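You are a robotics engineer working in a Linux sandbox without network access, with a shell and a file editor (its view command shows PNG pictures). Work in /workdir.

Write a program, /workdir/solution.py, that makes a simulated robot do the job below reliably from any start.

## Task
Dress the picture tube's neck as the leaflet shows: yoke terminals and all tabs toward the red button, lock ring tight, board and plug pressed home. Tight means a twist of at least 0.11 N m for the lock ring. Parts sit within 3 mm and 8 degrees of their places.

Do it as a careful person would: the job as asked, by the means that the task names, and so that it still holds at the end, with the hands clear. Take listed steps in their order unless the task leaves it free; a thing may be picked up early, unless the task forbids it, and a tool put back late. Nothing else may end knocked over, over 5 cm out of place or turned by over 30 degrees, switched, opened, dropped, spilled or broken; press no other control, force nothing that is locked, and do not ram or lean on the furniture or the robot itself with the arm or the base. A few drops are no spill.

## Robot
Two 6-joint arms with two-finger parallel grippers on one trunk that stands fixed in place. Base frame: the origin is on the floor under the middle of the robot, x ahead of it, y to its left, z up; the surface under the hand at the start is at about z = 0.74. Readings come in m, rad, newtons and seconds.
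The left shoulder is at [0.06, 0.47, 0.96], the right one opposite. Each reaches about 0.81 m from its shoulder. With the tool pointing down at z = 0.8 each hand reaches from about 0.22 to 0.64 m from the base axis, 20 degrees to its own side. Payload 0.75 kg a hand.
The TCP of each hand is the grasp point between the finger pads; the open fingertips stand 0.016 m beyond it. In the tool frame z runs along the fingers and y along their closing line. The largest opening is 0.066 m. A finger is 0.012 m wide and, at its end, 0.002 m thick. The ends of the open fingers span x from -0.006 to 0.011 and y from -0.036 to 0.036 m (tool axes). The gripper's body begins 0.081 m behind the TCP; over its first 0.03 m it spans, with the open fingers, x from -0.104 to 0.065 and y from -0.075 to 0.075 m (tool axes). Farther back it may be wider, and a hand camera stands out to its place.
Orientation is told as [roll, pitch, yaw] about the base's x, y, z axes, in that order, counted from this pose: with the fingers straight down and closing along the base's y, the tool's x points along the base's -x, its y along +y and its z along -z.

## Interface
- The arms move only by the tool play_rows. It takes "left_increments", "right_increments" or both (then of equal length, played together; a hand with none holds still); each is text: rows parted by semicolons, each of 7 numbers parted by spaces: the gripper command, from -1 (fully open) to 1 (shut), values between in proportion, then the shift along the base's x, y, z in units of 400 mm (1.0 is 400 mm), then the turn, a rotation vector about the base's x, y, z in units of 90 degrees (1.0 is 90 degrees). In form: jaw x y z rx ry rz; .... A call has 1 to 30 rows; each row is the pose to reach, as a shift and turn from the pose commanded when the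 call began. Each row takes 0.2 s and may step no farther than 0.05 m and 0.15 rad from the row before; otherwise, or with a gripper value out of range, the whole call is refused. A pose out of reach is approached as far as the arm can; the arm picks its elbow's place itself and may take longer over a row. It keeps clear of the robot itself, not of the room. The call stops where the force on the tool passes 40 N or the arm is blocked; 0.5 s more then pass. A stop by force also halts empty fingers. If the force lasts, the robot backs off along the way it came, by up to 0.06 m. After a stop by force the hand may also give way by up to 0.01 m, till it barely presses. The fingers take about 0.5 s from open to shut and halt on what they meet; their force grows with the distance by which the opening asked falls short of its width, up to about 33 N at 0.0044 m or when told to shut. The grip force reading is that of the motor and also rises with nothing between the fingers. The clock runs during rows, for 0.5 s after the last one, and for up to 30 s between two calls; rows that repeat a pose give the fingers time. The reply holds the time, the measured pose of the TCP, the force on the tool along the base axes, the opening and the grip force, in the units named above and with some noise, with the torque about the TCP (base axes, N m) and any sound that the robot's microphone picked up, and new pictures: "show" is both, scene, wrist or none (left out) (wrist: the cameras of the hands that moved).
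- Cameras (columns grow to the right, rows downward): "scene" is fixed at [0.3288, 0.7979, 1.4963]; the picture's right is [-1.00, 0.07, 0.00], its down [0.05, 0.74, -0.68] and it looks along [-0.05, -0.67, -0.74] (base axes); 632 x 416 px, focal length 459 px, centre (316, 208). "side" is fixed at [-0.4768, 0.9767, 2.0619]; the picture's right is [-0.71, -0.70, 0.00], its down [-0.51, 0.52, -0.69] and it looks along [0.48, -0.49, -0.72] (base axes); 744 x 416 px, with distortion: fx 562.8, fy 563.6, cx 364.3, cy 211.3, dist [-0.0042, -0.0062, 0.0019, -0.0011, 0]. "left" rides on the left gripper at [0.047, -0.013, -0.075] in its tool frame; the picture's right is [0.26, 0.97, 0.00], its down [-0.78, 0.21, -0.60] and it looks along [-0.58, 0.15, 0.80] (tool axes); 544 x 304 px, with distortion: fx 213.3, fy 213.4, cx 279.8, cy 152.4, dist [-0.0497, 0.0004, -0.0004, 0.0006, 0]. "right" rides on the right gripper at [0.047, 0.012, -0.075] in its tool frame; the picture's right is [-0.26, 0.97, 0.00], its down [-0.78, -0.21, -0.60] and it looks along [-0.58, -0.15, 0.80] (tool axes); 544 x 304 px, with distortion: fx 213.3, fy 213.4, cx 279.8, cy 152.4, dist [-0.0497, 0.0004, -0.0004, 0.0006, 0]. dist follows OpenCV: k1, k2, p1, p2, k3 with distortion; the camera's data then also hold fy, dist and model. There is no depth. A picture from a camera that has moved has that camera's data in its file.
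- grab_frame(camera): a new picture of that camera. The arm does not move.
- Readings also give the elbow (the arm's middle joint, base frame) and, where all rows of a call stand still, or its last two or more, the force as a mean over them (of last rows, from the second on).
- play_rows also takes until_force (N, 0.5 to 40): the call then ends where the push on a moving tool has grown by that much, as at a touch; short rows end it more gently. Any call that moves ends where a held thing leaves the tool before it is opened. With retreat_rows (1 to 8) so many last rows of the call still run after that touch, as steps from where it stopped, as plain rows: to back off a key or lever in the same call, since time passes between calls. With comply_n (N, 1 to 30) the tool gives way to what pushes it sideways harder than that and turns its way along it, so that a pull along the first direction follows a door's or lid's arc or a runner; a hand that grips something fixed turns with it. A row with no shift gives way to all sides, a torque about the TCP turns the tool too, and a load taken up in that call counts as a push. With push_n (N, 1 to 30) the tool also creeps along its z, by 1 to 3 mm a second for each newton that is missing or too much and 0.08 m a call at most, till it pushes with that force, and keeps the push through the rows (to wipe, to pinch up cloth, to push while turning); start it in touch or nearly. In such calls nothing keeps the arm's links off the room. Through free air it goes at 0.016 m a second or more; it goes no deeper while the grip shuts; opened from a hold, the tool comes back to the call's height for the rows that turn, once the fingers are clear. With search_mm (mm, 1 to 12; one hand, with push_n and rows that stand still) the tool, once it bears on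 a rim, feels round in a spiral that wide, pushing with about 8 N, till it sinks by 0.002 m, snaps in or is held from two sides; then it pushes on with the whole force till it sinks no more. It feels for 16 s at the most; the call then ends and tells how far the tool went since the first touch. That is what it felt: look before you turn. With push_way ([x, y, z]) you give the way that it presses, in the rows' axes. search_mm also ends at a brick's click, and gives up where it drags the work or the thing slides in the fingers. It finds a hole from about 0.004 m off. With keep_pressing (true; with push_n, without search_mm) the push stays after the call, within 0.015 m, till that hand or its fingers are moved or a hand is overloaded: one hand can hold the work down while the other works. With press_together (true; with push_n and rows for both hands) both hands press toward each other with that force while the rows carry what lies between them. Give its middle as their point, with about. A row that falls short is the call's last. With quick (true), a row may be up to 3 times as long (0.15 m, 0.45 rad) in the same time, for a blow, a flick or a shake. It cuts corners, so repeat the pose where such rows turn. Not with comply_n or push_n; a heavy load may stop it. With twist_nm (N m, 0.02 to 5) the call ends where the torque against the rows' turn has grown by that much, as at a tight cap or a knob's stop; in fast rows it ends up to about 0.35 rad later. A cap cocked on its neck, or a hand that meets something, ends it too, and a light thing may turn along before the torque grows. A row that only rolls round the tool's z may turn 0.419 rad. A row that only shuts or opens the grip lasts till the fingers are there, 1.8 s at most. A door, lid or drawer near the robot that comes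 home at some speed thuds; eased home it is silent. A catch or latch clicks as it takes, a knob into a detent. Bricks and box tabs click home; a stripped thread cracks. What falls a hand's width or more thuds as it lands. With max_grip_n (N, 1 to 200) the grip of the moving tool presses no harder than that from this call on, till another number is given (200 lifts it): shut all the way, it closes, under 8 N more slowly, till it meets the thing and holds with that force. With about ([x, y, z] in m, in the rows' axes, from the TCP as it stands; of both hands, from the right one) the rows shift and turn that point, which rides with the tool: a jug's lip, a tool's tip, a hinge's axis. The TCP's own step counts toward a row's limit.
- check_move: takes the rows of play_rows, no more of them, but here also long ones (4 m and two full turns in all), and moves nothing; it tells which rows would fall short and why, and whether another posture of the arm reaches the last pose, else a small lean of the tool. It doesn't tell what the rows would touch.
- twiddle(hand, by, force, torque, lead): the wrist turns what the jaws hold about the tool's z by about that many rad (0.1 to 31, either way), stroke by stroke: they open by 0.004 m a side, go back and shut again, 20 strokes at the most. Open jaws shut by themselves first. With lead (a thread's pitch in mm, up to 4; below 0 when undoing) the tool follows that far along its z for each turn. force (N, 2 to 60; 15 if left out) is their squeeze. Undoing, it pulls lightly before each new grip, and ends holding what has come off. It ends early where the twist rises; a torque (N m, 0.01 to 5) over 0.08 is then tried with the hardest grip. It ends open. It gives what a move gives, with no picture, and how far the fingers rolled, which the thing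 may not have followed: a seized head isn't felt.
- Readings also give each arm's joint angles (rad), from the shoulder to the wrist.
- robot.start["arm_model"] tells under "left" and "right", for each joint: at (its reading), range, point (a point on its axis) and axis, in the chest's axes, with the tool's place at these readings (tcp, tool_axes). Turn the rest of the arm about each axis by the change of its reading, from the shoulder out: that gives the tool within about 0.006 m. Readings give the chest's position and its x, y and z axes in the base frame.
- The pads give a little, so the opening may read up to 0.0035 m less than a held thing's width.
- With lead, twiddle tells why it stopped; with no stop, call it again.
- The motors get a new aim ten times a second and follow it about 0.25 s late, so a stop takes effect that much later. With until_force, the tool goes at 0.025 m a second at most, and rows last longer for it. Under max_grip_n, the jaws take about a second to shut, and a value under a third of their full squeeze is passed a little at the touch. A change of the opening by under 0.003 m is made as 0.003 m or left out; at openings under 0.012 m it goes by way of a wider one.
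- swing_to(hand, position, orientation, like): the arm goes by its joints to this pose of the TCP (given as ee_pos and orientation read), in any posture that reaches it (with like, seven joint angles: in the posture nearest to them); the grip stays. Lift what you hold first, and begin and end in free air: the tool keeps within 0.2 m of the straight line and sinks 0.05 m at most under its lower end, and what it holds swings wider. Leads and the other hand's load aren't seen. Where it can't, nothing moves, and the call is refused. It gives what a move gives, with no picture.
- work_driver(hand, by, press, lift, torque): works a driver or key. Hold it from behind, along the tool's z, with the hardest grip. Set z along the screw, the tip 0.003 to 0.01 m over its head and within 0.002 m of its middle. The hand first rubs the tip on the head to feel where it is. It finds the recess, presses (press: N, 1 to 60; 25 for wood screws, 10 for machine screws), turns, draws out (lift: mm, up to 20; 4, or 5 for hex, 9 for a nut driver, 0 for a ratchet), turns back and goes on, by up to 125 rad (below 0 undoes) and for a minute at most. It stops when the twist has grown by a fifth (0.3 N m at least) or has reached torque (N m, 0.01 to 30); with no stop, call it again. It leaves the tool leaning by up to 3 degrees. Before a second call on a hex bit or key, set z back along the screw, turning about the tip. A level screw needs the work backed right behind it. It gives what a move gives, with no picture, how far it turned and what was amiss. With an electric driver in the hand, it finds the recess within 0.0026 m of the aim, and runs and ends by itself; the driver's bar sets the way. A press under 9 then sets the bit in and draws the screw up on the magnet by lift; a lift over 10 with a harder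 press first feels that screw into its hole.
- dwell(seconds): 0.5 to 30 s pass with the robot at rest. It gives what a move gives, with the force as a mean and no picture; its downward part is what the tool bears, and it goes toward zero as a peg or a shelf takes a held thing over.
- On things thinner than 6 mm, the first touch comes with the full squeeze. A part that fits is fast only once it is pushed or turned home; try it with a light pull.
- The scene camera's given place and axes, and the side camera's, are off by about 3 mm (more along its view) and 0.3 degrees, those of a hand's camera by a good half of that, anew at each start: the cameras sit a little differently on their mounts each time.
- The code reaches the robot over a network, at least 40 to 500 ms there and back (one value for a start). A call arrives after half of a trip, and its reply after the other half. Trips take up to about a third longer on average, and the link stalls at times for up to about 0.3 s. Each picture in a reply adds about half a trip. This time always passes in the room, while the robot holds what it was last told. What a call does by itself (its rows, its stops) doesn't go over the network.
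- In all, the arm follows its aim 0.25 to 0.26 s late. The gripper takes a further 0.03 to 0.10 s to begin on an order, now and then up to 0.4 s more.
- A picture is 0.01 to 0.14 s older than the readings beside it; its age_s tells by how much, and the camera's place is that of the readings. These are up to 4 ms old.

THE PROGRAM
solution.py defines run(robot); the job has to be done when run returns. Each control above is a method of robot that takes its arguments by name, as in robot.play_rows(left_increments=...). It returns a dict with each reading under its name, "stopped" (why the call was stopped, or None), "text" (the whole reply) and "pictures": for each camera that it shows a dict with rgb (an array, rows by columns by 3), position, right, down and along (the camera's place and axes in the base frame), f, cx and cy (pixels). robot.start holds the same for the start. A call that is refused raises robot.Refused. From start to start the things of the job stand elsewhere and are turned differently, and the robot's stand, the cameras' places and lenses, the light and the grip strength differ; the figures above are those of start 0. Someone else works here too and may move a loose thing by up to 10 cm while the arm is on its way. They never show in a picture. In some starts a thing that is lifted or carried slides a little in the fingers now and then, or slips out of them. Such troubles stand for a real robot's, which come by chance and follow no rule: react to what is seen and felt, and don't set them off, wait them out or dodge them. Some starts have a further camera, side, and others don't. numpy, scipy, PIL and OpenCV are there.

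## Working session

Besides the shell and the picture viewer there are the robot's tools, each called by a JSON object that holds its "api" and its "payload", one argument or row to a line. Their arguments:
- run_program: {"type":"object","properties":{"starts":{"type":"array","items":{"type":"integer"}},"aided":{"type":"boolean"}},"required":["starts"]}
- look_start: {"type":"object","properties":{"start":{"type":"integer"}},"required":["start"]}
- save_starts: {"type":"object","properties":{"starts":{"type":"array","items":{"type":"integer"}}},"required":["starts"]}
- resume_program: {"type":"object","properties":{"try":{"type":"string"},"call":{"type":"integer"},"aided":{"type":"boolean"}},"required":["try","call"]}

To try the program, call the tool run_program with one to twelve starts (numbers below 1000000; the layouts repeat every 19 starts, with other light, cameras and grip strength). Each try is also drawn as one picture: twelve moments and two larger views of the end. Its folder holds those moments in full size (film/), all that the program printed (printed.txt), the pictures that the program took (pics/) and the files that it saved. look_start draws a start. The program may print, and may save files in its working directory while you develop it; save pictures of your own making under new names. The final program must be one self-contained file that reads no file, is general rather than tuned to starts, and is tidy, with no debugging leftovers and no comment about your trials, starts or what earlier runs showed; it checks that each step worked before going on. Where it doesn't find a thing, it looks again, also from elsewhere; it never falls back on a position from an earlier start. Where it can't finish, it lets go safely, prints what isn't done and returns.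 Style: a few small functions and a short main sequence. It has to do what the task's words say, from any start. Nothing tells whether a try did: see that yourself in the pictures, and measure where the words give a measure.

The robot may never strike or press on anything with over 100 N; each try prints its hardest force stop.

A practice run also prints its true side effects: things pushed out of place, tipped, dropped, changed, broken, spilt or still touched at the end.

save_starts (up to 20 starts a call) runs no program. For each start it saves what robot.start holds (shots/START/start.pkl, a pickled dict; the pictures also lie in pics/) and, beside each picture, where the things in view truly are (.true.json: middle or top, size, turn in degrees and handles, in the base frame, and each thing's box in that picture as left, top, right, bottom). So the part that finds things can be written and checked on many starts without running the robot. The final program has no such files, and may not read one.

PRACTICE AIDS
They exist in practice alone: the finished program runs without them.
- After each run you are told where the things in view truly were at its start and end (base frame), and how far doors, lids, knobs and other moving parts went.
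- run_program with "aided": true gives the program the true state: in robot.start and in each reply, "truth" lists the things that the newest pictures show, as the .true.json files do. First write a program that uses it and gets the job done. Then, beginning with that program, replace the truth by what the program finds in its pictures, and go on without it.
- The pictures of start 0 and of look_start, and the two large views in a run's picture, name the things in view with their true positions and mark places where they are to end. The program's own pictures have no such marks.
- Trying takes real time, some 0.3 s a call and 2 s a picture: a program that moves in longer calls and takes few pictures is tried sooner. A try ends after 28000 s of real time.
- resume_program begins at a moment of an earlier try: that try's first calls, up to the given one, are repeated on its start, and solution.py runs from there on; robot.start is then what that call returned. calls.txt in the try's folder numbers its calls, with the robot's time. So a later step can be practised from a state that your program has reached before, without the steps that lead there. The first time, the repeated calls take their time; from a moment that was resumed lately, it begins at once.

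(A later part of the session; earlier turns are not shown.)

```bash
cd /workdir; cat src/60_hold.py
```

```text
# ---------------------------------------------------------------- choosing how to hold things

@dataclass
class Grasp:
    """A tool pose in a part's frame, the part's width between the fingers, and how much it is disliked."""
    tool: np.ndarray
    width: float
    cost: float
    spare: float = 14 * MM

    @property
    def opening(self):
        return min(self.width + self.spare, OPEN)


@dataclass
class Plan:
    """How to take a part: q holds the joint readings on the way in."""
    cost: float
    mark: Mark = None
    arm: Arm = None
    grasp: Grasp = None
    q: np.ndarray = None


LEANS = np.arange(-48, 49, 8) * DEG
YAWS = np.arange(0, 360, 15) * DEG
ALL_ROUND = np.arange(-180, 180, 7.5) * DEG
FINGER_ENDS = FINGERTIP + np.array([[-5, 0, 0], [5, 0, 0]]) * MM


def pinch(yaw, lean, lowest):
    """The tool pose that pinches round a part's axis, with the lowest corner of the fingertips at a height."""
    axes = hand_axes(yaw, lean)
    corner = FINGERTIP + 5 * MM * X * np.sign(lean)
    contact = FINGERTIP + 5 * MM * X * np.clip(lean / (40 * DEG), -1, 1)
    origin = -axes @ contact
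    origin[2] = lowest - (axes @ corner)[2]
    return frame(origin, axes)


def reaching(level, yaw, lean, depth):
    """The tool pose whose fingertips reach so many millimetres past a level on a part's axis."""
    return frame(level * MM * Z, hand_axes(yaw, lean)) @ frame(depth * MM * Z - FINGERTIP)


@functools.cache
def grasps(name, lowest):
    """All the ways to hold a part; on a ring, the fingertips come down to lowest. Thin rings hold best on a flat."""
    def cost(lean):
        return min((lean / (45 * DEG) - 0.2) ** 2, 2)

    sides = ((0, 20 * MM), (np.pi / 2, 12 * MM), (np.pi, 20 * MM), (-np.pi / 2, 12 * MM))
    if name == "plug":
        return [Grasp(reaching(level, yaw, lean, depth), width,
                      (4.5 - depth) ** 2 / 30 + (spare < 14) / 2 + (level > 8) / 2 + ramp(abs(lean), 50 * DEG, 120 * DEG),
                      spare * MM)
                for yaw, width in sides for lean in ALL_ROUND for depth in (-2, 2, 4.5)
                for level, spare in ((8, 14), (8, 7), (12, 6))]
    if name == "board":
        by_edges = [Grasp(reaching(14, yaw, lean, depth), 46 * MM, cost(lean) + (10 - depth) / 8)
                    for yaw, _ in sides for lean in ALL_ROUND for depth in (10, 5)]
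        return by_edges + [Grasp(pinch(yaw, lean, 17 * MM), width, cost(lean) + 1.5) for yaw, width in sides for lean in LEANS]
    if name == "yoke":
        return [Grasp(reaching(74, yaw, lean, 8), 30 * MM, cost(lean)) for yaw in YAWS for lean in ALL_ROUND[abs(ALL_ROUND) < 2]]
    shape = SHAPES[name]
    corner, tips_only = 0.8 * (shape.height < 5 * MM), 5.0 * (name == "cushion" and lowest > -2 * MM)
    return [Grasp(pinch(yaw, lean, lowest), 2 * shape.solids[0].radius - MM,
                  cost(lean) + corner * (i % 2) + tips_only * lean ** 2)
            for i, yaw in enumerate(YAWS) for lean in LEANS if shape.period == ROUND or abs(np.sin(yaw)) < 0.88]


def grasps_at(bench, name, pose):
    """The same for a part at a pose: the fingers may reach past a ring on a rest, but not one on the neck."""
    if name == "lock ring":
        lowest = 3 * MM
    elif name not in ON_RESTS:
        lowest = 0
    else:
        lowest = 0.8 * MM if bench.on_neck(pose) else -5 * MM if pose[2, 3] > MAT + 5 * MM else -0.5 * MM
    options = grasps(name, lowest)
    tools = pose @ np.array([grasp.tool for grasp in options])
    floor = bottom(SHAPES[name], pose) + 1.5 * MM if name == "plug" else LEVELS.min() - 3 * MM
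    free = (apply(tools, FINGER_ENDS)[..., 2].min(1) > floor) & (bottom(HAND, tools) > LEVELS.min())
    return list(itertools.compress(options, free))


def firm(name, tool):
    """Whether a part held like this can be fitted: the plug pivots unless the fingers reach past its axis."""
    across = np.cross(tool[:3, 1], Z)
    return name != "plug" or (apply(tool, FINGER_ENDS) @ across * np.copysign(1, tool[:3, 2] @ across)).max() > 0.8 * MM


def through(arm, *stops):
    """Costs and joint readings for going by way of these tool poses."""
    last = arm.joints_for(stops[-1])
    q = np.stack([arm.joints_for(stop, last[..., 3]) for stop in stops[:-1]] + [last], -2)
    steady = abs(np.diff(q, axis=-2)).max((-1, -2)) < 0.6
    return np.where(steady, awkwardness(arm, q).max(-1), np.inf), q


def ways(arm, tools, rise=None):
    """The same for coming to tool poses: straight down from rise above, or else along the fingers."""
    back = -45 * MM * tools[..., :3, 2] if rise is None else np.multiply.outer(rise, Z)
    return through(arm, shifted(tools, back), shifted(tools, back / 2), tools)


def raised(arm, tools, rise):
    """Tool poses with the fingertips raised. They lean back as well, so that the wrist gets no farther from the shoulder."""
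    tips = spot(tools @ frame(FINGERTIP))
    return frame(tips + rise * Z, rot(2 * rise * unit(np.cross(Z, arm.shoulder - tips)))) @ frame(-tips) @ tools


def twins(name):
    """The turns about its own axis after which a part is as it was. The board's ends differ."""
    period = 2 * np.pi if name == "board" else SHAPES[name].period or 15 * DEG
    return upright(0 * Z, np.arange(0, 2 * np.pi - 1e-6, period))


@dataclass
class Berths:
    """Poses where a part may be set down from rise above: a row of twins for each place, and a cost for the row."""
    name: str
    poses: np.ndarray
    costs: np.ndarray
    rise: np.ndarray = 40 * MM
    tries: int = 12

    def choose(self, bench, arm, grasp, without, known=None):
        """Cost, pose and joint readings of the best berth for a part held in a certain way."""
        def surcharge(index):
            key = (q[index][-1] / 0.01).round().tobytes()
            if key not in known:
                known[key] = tightness(bench, arm, q[index], grasp.width + 8 * MM, without, -1.5 * MM, 14 * MM)
            return known[key]

        if bench.on_neck(self.poses[0, 0]) and not firm(self.name, grasp.tool):
            return np.inf, None, None
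        tries, known = (5 * self.tries, {}) if known is None else (self.tries, known)
        tools = self.poses @ grasp.tool
        lift = np.maximum(bottom(SHAPES[self.name], self.poses[:, :1]) - bottom(fingers(grasp.width), tools[:, :1]), 0) + 1.5 * MM
        costs, q = ways(arm, shifted(tools, np.multiply.outer(lift, Z)), np.maximum(self.rise - lift, 5 * MM))
        best, cost = cheapest(costs + self.costs[:, None], surcharge, tries)
        return (cost, None, None) if best is None else (cost, self.poses[best], q[best])


@dataclass
class Tippings:
    """Places where a part that cannot be laid down rightly is let go just over the job board, as nearly right as can be."""
    name: str
    places: np.ndarray

    def choose(self, bench, arm, grasp, without, known=None):
        tools = frame(0 * Z, hand_axes(YAWS[::2], ALL_ROUND[abs(ALL_ROUND) < 1.6, None]))
        poses = tools @ inverse(grasp.tool)
        part = bottom(SHAPES[self.name], poses[:, 0])
        fall = np.maximum(part - np.minimum(bottom(HAND, tools[:, 0]) - 8 * MM, bottom(fingers(grasp.width), tools[:, 0])), 0)
        askew = slant(poses[:, 0] @ inverse(lying(self.name)))
        if self.name not in ("board", "yoke"):
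            askew = abs(wrap(askew, np.pi))
        costs = (askew / (45 * DEG)) ** 2 + (fall / (20 * MM)) ** 2
        poses = shifted(poses, self.places[:, None, None] + np.multiply.outer(fall - part, Z)[:, None])
        berths = Berths(self.name, np.concatenate(poses), np.tile(costs, len(self.places)), tries=30)
        return berths.choose(bench, arm, grasp, without, known)


def best_grasp(bench, mark, pose, berths, onward, tries=600):
    """The cheapest plan to take a part lying at a pose and bring it to a berth. onward remembers the second half."""
    def surcharge(index):
        arm, grasp = bench.arms[index[0]], options[index[1]]
        slack = clearance(bench, arm, q[index][-1], grasp.width, mark) - least
        if slack < 0:
            return np.inf
        if (key := (arm.name, id(grasp))) not in onward:
            onward[key] = berths.choose(bench, arm, grasp, mark, onward.setdefault(arm.name, {}))[0]
        if onward[key] == np.inf:
            return np.inf
        return onward[key] + ramp(slack, 2 * MM, 0) + tightness(bench, arm, q[index], grasp.opening, mark, least - MM / 2, 25 * MM)

    least = -0.15 * MM * bench.setbacks
    if not (options := grasps_at(bench, mark.name, pose)):
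        return Plan(np.inf)
    tools = pose @ np.array([grasp.tool for grasp in options])
    costs, q = map(np.array, zip(*(ways(arm, tools) for arm in bench.arms)))
    whim = np.random.default_rng(bench.setbacks).random(costs.shape) * min(0.3 * bench.setbacks, 1)
    best, cost = cheapest(costs + whim + [grasp.cost for grasp in options], surcharge, tries)
    return Plan(cost, mark, bench.arms[best[0]], options[best[1]], q[best]) if best else Plan(cost)


def free_spots(bench, name, mark=None):
    """Some places on the job board with room for a part, near the middle of both arms' reach."""
    grid = [spot(bench.tube.pose) + (x, y, 0) for x in np.arange(-0.16, 0.1, 0.02) for y in np.arange(-0.32, 0.33, 0.02)]
    places = []
    for place in sorted(grid, key=lambda place: length(place[:2] - (0.36, 0))):
        if len(places) < 4 and all(length(place - other) > 55 * MM for other in places):
            places += [place] * int(bench.room_at(place, mark) > SHAPES[name].radius + 14 * MM)
    return np.reshape(places, (-1, 3))


def free_places(bench, name, mark=None):
    """Berths where a part could lie out of the way: on an empty rest, or else on the job board."""
    parts = [other.middle for other in bench.loose if other is not mark]
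    rests = [spot(pose) for shape, pose in bench.fixtures
             if shape is REST and name in ON_RESTS and all(length(spot(pose) - part) > 60 * MM for part in parts)]
    places = [*sorted(rests, key=lambda place: abs(place[1]))[:4], *free_spots(bench, name, mark)]
    yaws = heading(bench.tube.pose) + np.arange(0, 2 * np.pi - 1e-6 if SHAPES[name].period else 1e-6, 30 * DEG)
    poses = np.array([upright(place, yaw) @ lying(name) for place in places for yaw in yaws]).reshape(-1, 1, 4, 4)
    return Berths(name, poses @ twins(name), 1.0 * (name in ON_RESTS) * (poses[:, 0, 2, 3] < MAT + 5 * MM))


def way_stations(bench, mark, seats):
    """The free places, each with the cost of taking the part up from there again and going on to its seat."""
    berths, onward = free_places(bench, mark.name, mark), {}
    tries = 100 if mark.shape.period else 600
    berths.costs += [best_grasp(bench, mark, pose, seats, onward, tries).cost for pose in berths.poses[:, 0]]
    return berths


# ---------------------------------------------------------------- taking hold of things

CUSHION_GRIP = 47 * MM  # squeezed further, it would no longer go over the neck
PUSH_FITS = ("board", "plug")
PADS = frame(FINGERTIP - 4 * MM * Z)
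SLIP = np.array([1.5 * MM, 0.5 * MM, 1.5 * MM, 1.2 * DEG, 6 * DEG, 3 * DEG])
FLAT_SIDED = np.array([1, 1, 1, 0.5, 0.12, 0.3])  # such a part may slide in the fingers, but it hardly pivots
SLIPS = [np.array([x * MM, 0, z * MM, 0, tip * DEG, 0])
         for tips in ((0, -14, 14), (-28, 28, -45, 45)) for x, z in ((0, 0), (5, 0), (-5, 0), (0, 5), (0, -5)) for tip in tips]


def grip_seen(bench, view, spread, widths, slip=np.zeros(6)):
    """How well the held part is seen near where it would be after a slip, and its pose in the tool frame."""
    arm = view.arm
    spread = spread * (FLAT_SIDED if arm.held in PUSH_FITS else 1)
    guess = inverse(arm.eye) @ PADS @ nudge(slip) @ inverse(PADS) @ arm.grip
    sighting = fit(view, HELD_SHAPES[arm.held], guess, spread, inverse(arm.grip) @ PADS, bench.scenery(view)[:-1], widths)
    return (sighting.share, arm.eye @ sighting.pose) if sighting else (0.0, arm.grip)


def find_grip(bench, view, fresh):
    """The same after any slip. Small slips are believed first, and a grip that was seen before stands if it can."""
    def merit(found):
        slide, pivot = gap(PADS, found[1] @ inverse(view.arm.grip) @ PADS)
        return found[0] - min(0.015 * slide / MM + 0.01 * pivot / DEG, 0.2) + 0.1 * (pivot < 1e-6)

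    fits = [grip_seen(bench, view, SLIP, (5, 3, 2, 2))]
    if not fresh and view.arm.held not in PUSH_FITS:
        fits.append((grip_seen(bench, view, SLIP / 30, (2,))[0], view.arm.grip))
    for slip in SLIPS[1:]:
        if max(share for share, _ in fits) < 0.7 and not (slip[4] and view.arm.held in PUSH_FITS):
            fits.append(grip_seen(bench, view, SLIP, (5, 3, 2, 2), slip))
    share, grip = max(fits, key=merit)
    print("   grip", np.array([f[0] for f in fits[:6]]), len(fits), round(share, 2), offset(PADS, grip @ inverse(view.arm.grip) @ PADS) * [1e3, 1e3, 1e3, 57, 57, 57], view.arm.width)  # dev
    return share, grip


def steadied(arm, grip):
    """A newly seen grip. The board and the plug show their distance so poorly that a change in it is not believed."""
    middle = frame(SHAPES[arm.held].level * Z)
    ray = unit(spot(arm.grip @ middle) - spot(arm.eye))
    change = spot((grip - arm.grip) @ middle) @ ray
    return shifted(grip, -change * ray * (arm.held in PUSH_FITS))


def cushion_held(arm, view):
    """The cushion is held too lightly to show in the opening. If it is not plain to see, feel for it."""
    guess = inverse(arm.eye) @ arm.grip
    scores, poses = match(view, SHAPES["cushion"], guess[None], guess @ frame(6 * MM * Z), 10 * MM)
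    print("   cushion", scores, offset(guess, poses[0]) * 1e3)  # dev
    if scores[0] < 0.3:
        arm.open_to(0, 5)
        if arm.width > 3 * MM:
            arm.open_to(CUSHION_GRIP)
    return scores[0] > 0.15


def feel_grip(bench, arm, fresh=False):
    """Look how the part sits in the fingers, with nothing in front of it."""
    view = arm.look()
    share, grip = (1.0 * cushion_held(arm, view), arm.grip) if arm.held == "cushion" else find_grip(bench, view, fresh)
    if arm.width < 3 * MM:
        raise Trouble(f"the {arm.held} has slipped out of the fingers")
    if share < (0.27 if arm.held in PUSH_FITS else 0.45):
        raise BadGrip(f"the {arm.held} is not seen in the fingers")
    arm.grip = steadied(arm, grip)
    return bench.observe(view)


def moved(a, b):
    distance, angle = gap(a, b)
    return distance > 8 * MM or angle > 15 * DEG


def withdraw(bench, arm):
    """Raise the hand into free air, and what it holds clear of the neck."""
    points = apply(arm.pose, fingers(arm.width).points)
    if arm.held:
        points = np.vstack([points, apply(arm.pose @ arm.grip, SHAPES[arm.held].points)])
    close = length((points - bench.tube.middle)[:, :2]) < 36 * MM
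    if close.any():
        rise = max(bench.top - points[close, 2].min(), 0) + 10 * MM
        goals = [shifted(arm.pose, rise * Z), shifted(arm.pose, (rise - 7 * MM) * Z), raised(arm, arm.pose, rise)]
    else:
        goals = [shifted(arm.pose, (up * Z - back * arm.pose[:3, 2]) * MM) for back, up in ((30, 15), (0, 30), (30, 0), (8, 8))]
    for goal in goals:
        with contextlib.suppress(Trouble):
            return arm.go(goal, 6 * MM)


def take(bench, plan):
    """Pick a part up, after two close looks at it."""
    arm, mark, grasp, planned = plan.arm, plan.mark, plan.grasp, plan.mark.pose
    print(mark.name, arm.name, "cost %.2f lean %.0f" % (plan.cost, 180 - slant(grasp.tool) / DEG), grasp.tool[2, 0] < 0, plan.q[-1], "cpu %.0f" % time.process_time(), arm.reply["clock"])  # dev
    bench.last_seen = mark.middle
    arm.open_to(grasp.opening)
    travel(bench, arm, plan.q[0])
    mark.spread = LOOSE
    for back in (20 * MM, 0):
        view = glance(bench, arm)
        if mark not in bench.loose or not mark.seen_in(view) or moved(planned, mark.pose):
            raise Trouble(f"the {mark.name} is not where it was")
        if clearance(bench, arm, plan.q, grasp.opening, mark) < -4 * MM:
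            raise Trouble(f"something has come in the way of the {mark.name}")
        print("   mark", offset(planned, mark.pose) * [1e3, 1e3, 1e3, 57, 57, 57], mark.spread is FLAT, round(mark.sightings[-1].share, 2))  # dev
        arm.settle(mark.pose @ grasp.tool @ frame(-back * Z))
    arm.grip = inverse(arm.pose) @ mark.pose
    arm.open_to(CUSHION_GRIP if mark.name == "cushion" else 0)
    print("   width", arm.width, grasp.width, arm.reply[arm.name + "_gripper_force"], offset(mark.pose @ grasp.tool, arm.pose) * [1e3, 1e3, 1e3, 57, 57, 57])  # dev
    if mark.name != "cushion" and abs(arm.width - grasp.width) > 4 * MM:
        arm.open_to(grasp.opening)
        raise Trouble(f"the fingers did not close on the {mark.name}")
    bench.loose.remove(mark)
    arm.held, arm.grip = mark.name, shifted(arm.grip, -(arm.grip @ frame(mark.shape.level * Z))[1, 3] * Y)
    withdraw(bench, arm)
    feel_grip(bench, arm, True)


def carry_to(bench, arm, berths):
    """Bring the held part over the berth that suits its grip best, and tell which that is."""
    _, pose, q = berths.choose(bench, arm, Grasp(inverse(arm.grip), arm.width, 0), arm.held)
    if pose is None:
        raise BadGrip(f"the {arm.held} cannot be set down as it is held")
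    travel(bench, arm, q[0])
    return pose


def overhang(arm):
    """How far the fingertips stand out below the held part."""
    return -bottom(fingers(arm.width), inverse(arm.grip))


def let_go(arm):
    arm.open_to(min(arm.width + 10 * MM, OPEN))
    arm.held = None


def put_down(bench, arm, berths):
    """Lay the held part down on the job board or on a rest."""
    name, pose = arm.held, carry_to(bench, arm, berths)
    glance(bench, arm)
    goal = pose @ inverse(arm.grip)
    goal[2, 3] += max(0.7 * MM, MAT + MM - bottom(fingers(arm.width), goal))
    with contextlib.suppress(Trouble):  # a part that sits askew in the fingers touches down early
        arm.settle(shifted(goal, 5 * MM * Z), MM)
        arm.go(goal, 2 * MM)
    let_go(arm)
    mark = bench.add(bench.loose, name, pose, LOOSE)
    withdraw(bench, arm)
    examine(bench, mark)


def lay_aside(bench, arm):
    """Lay the held part down at a free place, flat if that can be done."""
    mind_tall(bench)
    try:
        put_down(bench, arm, free_places(bench, arm.held))
    except BadGrip:
        put_down(bench, arm, Tippings(arm.held, free_spots(bench, arm.held)))
```

```bash
cd /workdir; cat src/65_seat.py src/70_finish.py
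```

```text
# ---------------------------------------------------------------- putting things on the neck

# How far above its seat a part comes to rest before it is screwed or pressed home.
STANDS_PROUD = {"lock ring": 6 * MM, "board": 1.5 * MM, "plug": 2.5 * MM}
SEATED = np.array([0.5 * MM, 0.5 * MM, 5 * MM, DEG, DEG, 0.5])
STACKED = SEATED * [1, 1, 0.1, 1, 1, 1]


def seat_for(bench, name):
    """Where the next part belongs: on the neck's axis, turned like the tube, on top of those before it."""
    heights = {"board": 174 * MM, "plug": 199 * MM}
    below = sum(38 * MM if mark.name == "yoke" else mark.shape.height for mark in bench.stack[1:])
    return bench.tube.pose @ frame(heights.get(name, 70 * MM + below) * Z)


def seats_for(bench, name):
    """The seat and the poses that are as good, given the part's symmetry; they are reached from above the whole stack.
    Where the neck is in the hand's way, the cushion may be let go a little higher, to slide down the rest."""
    seat, shape = seat_for(bench, name), SHAPES[name]
    room, slides = (25 * MM, np.array([[0], [15], [30], [45]]) * MM) if name == "cushion" else (12 * MM, np.zeros((1, 1)))
    return Berths(name, seat @ frame(np.multiply.outer(slides, Z)) @ twins(name), slides[:, 0] / (28 * MM),
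                  bench.top + room - seat[2, 3] - shape.points[:, 2].min() - slides, 24 * len(slides) - 12)


def mouth_height(bench, name):
    """How far above its seat a part meets what it has to fit on."""
    travels = {"cushion": 104 * MM, "yoke": 98 * MM, "board": 11.5 * MM, "plug": 8 * MM}
    return travels.get(name) or bench.stack[2].pose[2, 3] + SHAPES["yoke"].height - seat_for(bench, name)[2, 3]


def line_up(bench, arm, target, within, look):
    """Bring the held part to a pose by the tube, looking at both. Tells how far the tube is from its mapped place."""
    shift = np.zeros(3)
    for attempt in range(4):
        arm.settle(shifted(target(), shift) @ inverse(arm.grip), within)
        shift = bench.stack_shift(look(bench, arm))
        miss = offset(shifted(target(), shift), arm.pose @ arm.grip)
        print("   miss", miss * [1e3, 1e3, 1e3, 57, 57, 57], "shift", shift * 1e3)  # dev
        if length(miss[:2]) < within * (1 + attempt / 3) and abs(miss[2]) < 1.5 * MM and length(miss[3:]) < 2 * DEG:
            break
    return shift


def feel_in(arm):
    """Let the plug's pins feel for their holes. That moves the arm's aim, so it is set anew where the arm stands."""
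    arm.play([arm.aim] * 3, push_n=10, search_mm=4, push_way=[0, 0, -1])
    arm.swing(arm.q)


def enter(bench, arm, above, clear):
    """Start the held part on what it fits on. Where it catches, draw back and aim again, at last nearer and farther."""
    mouth, first = mouth_height(bench, arm.held), arm.grip
    enough = 3.2 * MM if arm.held == "plug" else 4 * MM
    for aside in np.outer([0, 0, 2, -2], unit(np.cross(arm.pose[:3, 1], Z))) * MM:
        shift = aside + line_up(bench, arm, lambda: shifted(above(mouth + 2 * MM), aside), 0.9 * MM, glance)
        if arm.held == "plug":
            feel_in(arm)
        else:
            arm.wiggle(shifted(above(mouth - 6.5 * MM), shift) @ inverse(arm.grip), 1.5 * MM)
        view = glance(bench, arm)
        share, grip = grip_seen(bench, view, SLIP * [0.3, 0.3, 0.3, 0.5, 1, 1], (3, 2))
        miss = offset(shifted(above(mouth), bench.stack_shift(view)), arm.pose @ steadied(arm, grip))
        print("   entered", miss * [1e3, 1e3, 1e3, 57, 57, 57], "share", round(share, 2), "tipped %.1f" % (gap(grip, arm.grip)[1] / DEG), arm.reply[arm.name + "_force"])  # dev
        astray = arm.held == "plug" and (length(miss[:2]) > 5.5 * MM or miss[2] < -11.5 * MM)
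        inside = share > 0.27 and miss[2] < -enough and length(miss[3:5]) < 7 * DEG
        if arm.held == "plug" and arm.snapped or inside and not astray:
            return shift
        arm.go(shifted(arm.pose, (clear - mouth - min(miss[2], -7 * MM)) * Z), 3 * MM)
        feel_grip(bench, arm)
        if astray or gap(first, arm.grip)[1] > 6 * DEG:
            break
    raise BadGrip(f"the {arm.held} does not go on")


def press(arm, most):
    """Press straight down, harder and harder, till a part is heard to snap in."""
    place = arm.pose
    q = arm.near(shifted(place, -2 * MM * Z))
    for newtons in range(8, most + 1, 4):
        if arm.snapped or gap(arm.pose, place)[0] > 8 * MM or not arm.play([arm.pressing(q, newtons)] * 4):
            break
        print("   press", newtons, arm.reply[arm.name + "_force"], (spot(arm.pose) - spot(place)) * 1e3, arm.snapped)  # dev
    arm.ease()


def thread_on(bench, arm):
    """Lower the held part on to the neck, let go of it there and see that it sits right."""
    name, arm.snapped = arm.held, False
    seats = seats_for(bench, name)
    berth = inverse(seats.poses[0, 0]) @ carry_to(bench, arm, seats)
    spin, clear = frame(0 * Z, berth[:3, :3]), seats.rise.max() - 6 * MM

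    def above(height):
        return shifted(seat_for(bench, name) @ spin, height * Z)

    shift = line_up(bench, arm, lambda: above(clear), 1.5 * MM, feel_grip)
    if name != "cushion":
        shift = enter(bench, arm, above, clear)
    if name != "plug":
        end = above(max(1.5 * MM + overhang(arm), 0.5 * MM, STANDS_PROUD.get(name, 0), berth[2, 3]))
        arm.go(shifted(end, shift) @ inverse(arm.grip), 4 * MM)
        print("   down", offset(end, arm.pose @ arm.grip) * [1e3, 1e3, 1e3, 57, 57, 57], "%.1f" % (overhang(arm) * 1e3), arm.reply[arm.name + "_force"])  # dev
    if name in PUSH_FITS:
        press(arm, 28)
    let_go(arm)
    home = name in PUSH_FITS and arm.snapped
    mark = bench.add(bench.stack, name, above(0 if home else STANDS_PROUD.get(name, 0)), SEATED)
    mark.home = home
    arm.go(shifted(arm.pose, 15 * MM * Z))
    view = glance(bench, arm)
    withdraw(bench, arm)
    glance(bench, arm)
    if not home:
        confirm(bench, mark, view)


def shoulder_covered(bench, view):
    """The cushion does not stand out from the dark funnel, but it hides the tube's light shoulder."""
    tube = inverse(view.pose) @ bench.tube.pose
    points = apply(tube, Pipe.circle(24 * MM, 73 * MM, 2 * MM))
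    rgb, seen = view.sample(view.project(points)[None])
    rgb = rgb[0, seen[0] & (cast(points, [(SHAPES["tube"], tube)])[0] > 1)]
    print("   shoulder", len(rgb), likeness(rgb, "glass").mean())  # dev
    return len(rgb) > 25 and likeness(rgb, "glass").mean() < 0.2


def sits_right(bench, mark, view):
    """Whether the uppermost part is seen at its seat. A sighting beside the seat is not carried over to the next look."""
    if mark.name == "cushion":
        return view and shoulder_covered(bench, view)
    period = 2 * np.pi if mark.name == "board" else mark.shape.period
    spin = wrap(heading(mark.pose) - heading(bench.tube.pose), period) if period else 0
    miss = spot(mark.pose - mark.expected)
    print("   seated", miss * 1e3, "tilt %.1f spin %.1f" % (slant(mark.pose) / DEG, spin / DEG), np.array([s.share for s in mark.sightings]))  # dev
    if length(miss) > 2.8 * MM:
        mark.reset(mark.expected)
    return sum(sighting.share for sighting in mark.sightings) > 0.7 * (mark.name == "plug") and abs(spin) < 4.5 * DEG


def confirm(bench, mark, view=None):
    """See that the uppermost part sits right, if need be from other sides. If it does not, it counts as loose."""
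    sides = [(0.7, 35), (-0.7, 55), (1.6, 55), (-1.6, 35), (0, 65)]
    while not sits_right(bench, mark, view):
        if not sides:
            bench.loose.append(bench.stack.pop())
            raise Trouble(f"the {mark.name} is not seen to sit right")
        side, slope = sides.pop(0)
        view = inspect(bench, mark.middle, 0.14, heading(bench.tube.pose) + side, slope * DEG)
    mark.spread = SEATED if mark.name in STANDS_PROUD else STACKED


def plan_for(bench, name):
    """The best plan to take a part of this kind, and the way stations if it has to be laid down in between."""
    seats, onward = seats_for(bench, name), {}
    marks = [mark for mark in bench.loose if mark.name == name]
    marks = [mark for mark in marks if bench.on_neck(mark.pose)] or marks
    plan = min((best_grasp(bench, mark, mark.pose, seats, onward) for mark in marks), key=lambda plan: plan.cost)
    stations = None
    for mark in marks if plan.cost > 2 else ():
        berths = way_stations(bench, mark, seats)
        ferry = best_grasp(bench, mark, mark.pose, berths, {})
        print("   direct", plan.cost, "ferry", ferry.cost, len(berths.poses), time.process_time())  # dev
        if ferry.cost + 1 < plan.cost:
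            plan, stations = ferry, berths
    if not plan.arm:
        stations = Tippings(name, free_spots(bench, name, marks[0]))
        plan = best_grasp(bench, marks[0], marks[0].pose, stations, {})
        print("   tipping", plan.cost, time.process_time())  # dev
    return plan, stations


def fetch(bench, name):
    """Take a part of this kind in a way that lets it be fitted, and tell which arm has it."""
    for _ in range(4):
        for mark in [mark for mark in bench.loose if mark.name == name]:
            if bench.setbacks or not mark.examined and (name in ("board", "plug") or mark.spread is LOOSE):
                examine(bench, mark)
        mind_tall(bench)
        if name in bench.missing():
            search(bench, name, bench.last_seen)
            if name in bench.missing():
                raise Lost(f"the {name} is nowhere to be seen")
            continue
        plan, stations = plan_for(bench, name)
        if not plan.arm:
            raise Trouble(f"no way is found to bring the {name} to the neck")
        take(bench, plan)
        if not stations:
            return plan.arm
        mind_tall(bench)
        put_down(bench, plan.arm, stations)
    raise Trouble(f"the {name} is not to be had")


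# ---------------------------------------------------------------- screwing down and pressing home

PRESS = 15  # newtons on the lock ring; without them the yoke turns along before the ring is tight
TWIST = 0.15  # N m
LOST_MOTION = 2 * DEG
WIDE = 0.054


def come_down(bench, tools, costs, height, opening):
    """Bring a hand down the neck's axis, in the best of some poses round a point at this height. Tells which, and where."""
    def poses(arm, level):
        return raised(arm, bench.tube.pose @ frame((height - bench.tube.pose[2, 3]) * Z) @ tools, level - height)

    levels = (bench.top + 20 * MM, bench.top + 8 * MM, height)
    effort, q = map(np.array, zip(*(through(arm, *(poses(arm, level) for level in levels)) for arm in bench.arms)))
    best, _ = cheapest(effort + costs + [[length(arm.shoulder - bench.tube.middle)] for arm in bench.arms],
                       lambda i: tightness(bench, bench.arms[i[0]], q[i], None, None, 3 * MM, 14 * MM))
    if best is None:
        raise Trouble("no hand gets over the neck")
    arm = bench.arms[best[0]]
    arm.open_to(opening)
    travel(bench, arm, q[best][0])
    for level in levels[1:]:
        shift = bench.stack_shift(glance(bench, arm))
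        arm.settle(goal := shifted(poses(arm, level)[best[1]], shift))
    return arm, goal


def stroke(arm, place, angle, newtons, **options):
    """Grip the lock ring and turn it clockwise, pressing on it. Tells the twist read at the end, or None after a stop."""
    def here(rise):
        return arm.tool_at(np.append(arm.near(shifted(place, rise * Z))[:5], arm.q[5]))

    arm.roll(-arm.side * angle / 2)
    arm.settle(here(0))
    arm.open_to(0)
    if abs(arm.width - 0.041) > 3 * MM:
        arm.open_to(WIDE)
        raise Trouble("the fingers did not close on the lock ring")
    path = np.linspace(arm.q, arm.q + arm.side * angle * np.eye(6)[5], 3 + int(abs(angle) / 0.13))
    arm.play([arm.pressing(path[0], newtons)] * 3)
    done = arm.play([arm.pressing(q, newtons) for q in (*path, path[-1])], **options)
    print("   stroke %.0f" % (angle / DEG), done, "rolled %.0f" % (arm.side * (arm.q[5] - path[0, 5]) / DEG), arm.reply[arm.name + "_force"], arm.reply[arm.name + "_ft_torque"], arm.width, "tip %.1f" % (spot(arm.pose @ frame(FINGERTIP))[2] * 1e3), truth_of(arm, ["yoke", "lock"]))  # dev
    twist = arm.reply[arm.name + "_ft_torque"][2] if done else None
    arm.ease()
    arm.open_to(WIDE)
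    arm.go(here(2 * MM))
    return twist


def screw_down(arm, place):
    """Turn the lock ring till the twist rises. A last tug has to read clearly more than the friction of turning it."""
    running = []
    for _ in range(14):
        if (twist := stroke(arm, place, 2.9, PRESS, twist_nm=TWIST)) is not None:
            running.append(twist)
        elif any((stroke(arm, place, 7 * DEG, PRESS) or 0) > np.median(running[:5] or TWIST) + TWIST for _ in range(3)):
            return
    raise Trouble("the lock ring does not get tight")


def tab_error(bench):
    """How far the terminals and tabs stand clockwise from the red button: the middle of their range."""
    angles = [wrap(heading(bench.tube.pose) - heading(mark.pose)) for mark in bench.stack if mark.name in ("yoke", *MAGNETS)]
    beside = wrap(np.array(angles) - angles[0])
    return angles[0] + (beside.min() + beside.max()) / 2


def turn_marks(marks, angle):
    for mark in marks:
        mark.reset(mark.pose @ upright(0 * Z, angle))


def follow_tab(bench, arm, place):
    """From over the lock ring, find the uppermost tab by its colour. If it has gone far, so has all under it."""
    top, angles = bench.stack[-2], np.arange(-180, 180) * DEG
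    for side in (0, 2.1, -2.1):
        arm.roll(wrap(arm.joints_for(place @ upright(0 * Z, side + tab_error(bench)))[5]))
        view = arm.look()
        points = apply(inverse(view.pose) @ top.pose, turn(Z, angles) @ (np.array([29, 0, 3]) * MM))
        rgb, seen = view.sample(view.project(points)[None])
        scores = ndimage.uniform_filter1d((likeness(rgb, "yellow") * seen)[0], 21, mode="wrap")
        print("   tabs", side, round(scores.max(), 2), angles[scores.argmax()] / DEG)  # dev
        if scores.max() > 0.6:
            angle = angles[scores.argmax()]
            return turn_marks(bench.stack[2:-1], angle * (abs(angle) > 12 * DEG))
    raise Trouble("the tabs are not to be seen")


def follow_yoke(bench):
    """Measure the heading of the yoke's terminals from the side. The rings are clamped to it and have turned as it has."""
    yoke = bench.stack[2]
    before = heading(yoke.pose)
    yoke.reset(yoke.pose)
    for side in (-0.5, 0.5, -1, 1):
        if len(yoke.sightings) < 2:
            inspect(bench, spot(bench.tube.pose) + 0.13 * Z, 0.15, before + side, 30 * DEG)
    if not yoke.sightings:
        raise Trouble("the yoke's terminals are not to be seen")
    turn_marks(bench.stack[3:-1], heading(yoke.pose) - before)


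def tighten(bench, mark):
    """Screw the lock ring tight. Where the yoke and the rings have gone along, turn them back by it, with no press."""
    seat = bench.stack[-2].expected[2, 3] + bench.stack[-2].shape.height
    plumb = frame(0 * Z, hand_axes(np.pi)) @ frame(-FINGERTIP * Z)
    for attempt in range(6):
        arm, place = come_down(bench, plumb[None], 0, seat + 7 * MM, WIDE)
        if mark.home:
            back = np.clip(-tab_error(bench), -2.8, 2.8)
            stroke(arm, place, back + np.sign(back) * LOST_MOTION, 0)
            turn_marks(bench.stack[2:-1], -back)
        else:
            screw_down(arm, place)
            mark.reset(frame([*mark.pose[:2, 3], seat], mark.pose[:3, :3]))
            mark.home = True
        follow_tab(bench, arm, place)
        arm.go(raised(arm, arm.pose, bench.top - seat + 3 * MM), 6 * MM)
        follow_yoke(bench)
        print("   tight", (mark.pose[2, 3] - seat) * 1e3, tab_error(bench) / DEG, np.array([heading(inverse(m.pose) @ bench.tube.pose) / DEG for m in bench.stack[2:]]), [len(m.sightings) for m in bench.stack], truth_of(bench, ["yoke"]))  # dev
        mark.home = mark.pose[2, 3] < seat + 3 * MM
        if mark.home and abs(tab_error(bench)) < (2 + attempt / 2) * DEG:
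            return
    raise Trouble("the lock ring is not down, or the tabs do not come to the red button")


def press_home(bench, mark):
    """Press the board or the plug down with shut fingertips till it snaps in."""
    if mark.home:
        return
    yaws, leans = (grid.ravel() for grid in np.meshgrid(YAWS, LEANS[abs(LEANS) < 25 * DEG]))
    corners = FINGERTIP + 5 * MM * np.outer(np.sign(leans.round(6)), X)
    costs = (leans / (24 * DEG)) ** 2 + np.sin(yaws) ** 2 * (abs(leans) > DEG) + 0.1 * np.cos(yaws)
    arm, _ = come_down(bench, frame(0 * Z, hand_axes(yaws, leans)) @ frame(-corners), costs, bench.top + 1.5 * MM, 0)
    arm.snapped = False
    press(arm, 44)
    mark.home = arm.snapped
    mark.reset(seat_for(bench, mark.name) @ upright(0 * Z, heading(mark.pose) - heading(bench.tube.pose)))
    withdraw(bench, arm)
    for side in () if mark.home else (-0.7, 0.7, 1.6):
        inspect(bench, mark.middle, 0.14, heading(bench.tube.pose) + side, 25 * DEG)
    if not mark.home and not (mark.sightings and mark.pose[2, 3] < mark.expected[2, 3] + 0.8 * MM):
        mark.reset(shifted(mark.expected, STANDS_PROUD[mark.name] * Z))
        confirm(bench, mark)
        raise Trouble(f"the {mark.name} does not go home")


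# ---------------------------------------------------------------- the job

FINISH = {"lock ring": tighten, "board": press_home, "plug": press_home}


def recover(bench):
    """Get the hands into free air. A part that has slipped out over the neck may have dropped to its seat."""
    for arm in bench.arms:
        name, place = arm.held, arm.pose @ arm.grip
        if arm.width < 3 * MM:
            arm.held = None
        for height in (0.05, 0.08, 0.1) if bench.stack else ():
            if arm.pose[2, 3] < MAT + height or clearance(bench, arm, arm.q, arm.width) < 12 * MM:
                withdraw(bench, arm)
        if name and not arm.held:
            arm.open_to(OPEN)
            bench.last_seen = np.append(place[:2, 3], MAT)
            if bench.on_neck(place):
                seat = shifted(seat_for(bench, name), STANDS_PROUD.get(name, 0) * Z)
                confirm(bench, bench.add(bench.stack, name, seat, SEATED))


def place_part(bench, name):
    """Get a part of this kind to its seat, from wherever it is now."""
    arm = next((arm for arm in bench.arms if arm.held), None) or fetch(bench, name)
    try:
        thread_on(bench, arm)
    except BadGrip:
        lay_aside(bench, arm)
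        raise


def fit_part(bench, index):
    """Fit the part with this place in the order. After a setback, take stock and try again."""
    name = ORDER[index]
    for bench.setbacks in range(10):
        try:
            recover(bench)
            if len(bench.stack) < index + 2:
                place_part(bench, name)
            if name in FINISH:
                FINISH[name](bench, bench.stack[-1])
            return
        except Trouble as trouble:
            print(f"Setback: {trouble}.")
    raise Trouble(f"the {name} could not be fitted")


def stand_clear(bench):
    """Lay down what the hands still hold, and take them away."""
    for step in (recover, lay_down_all, park):
        try:
            step(bench)
        except Trouble as trouble:
            print(f"While standing clear: {trouble}.")


def lay_down_all(bench):
    for arm in bench.arms:
        if arm.held:
            lay_aside(bench, arm)


def run(robot):
    bench, fitted = Bench(robot), 0
    try:
        survey(bench)
        for fitted in range(len(ORDER)):
            fit_part(bench, fitted)
        print("The neck is dressed.")
    except (Trouble, Lost) as trouble:
        print(f"Stopped: {trouble}. Not done: {', '.join(ORDER[fitted:])}.")
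    stand_clear(bench)
```

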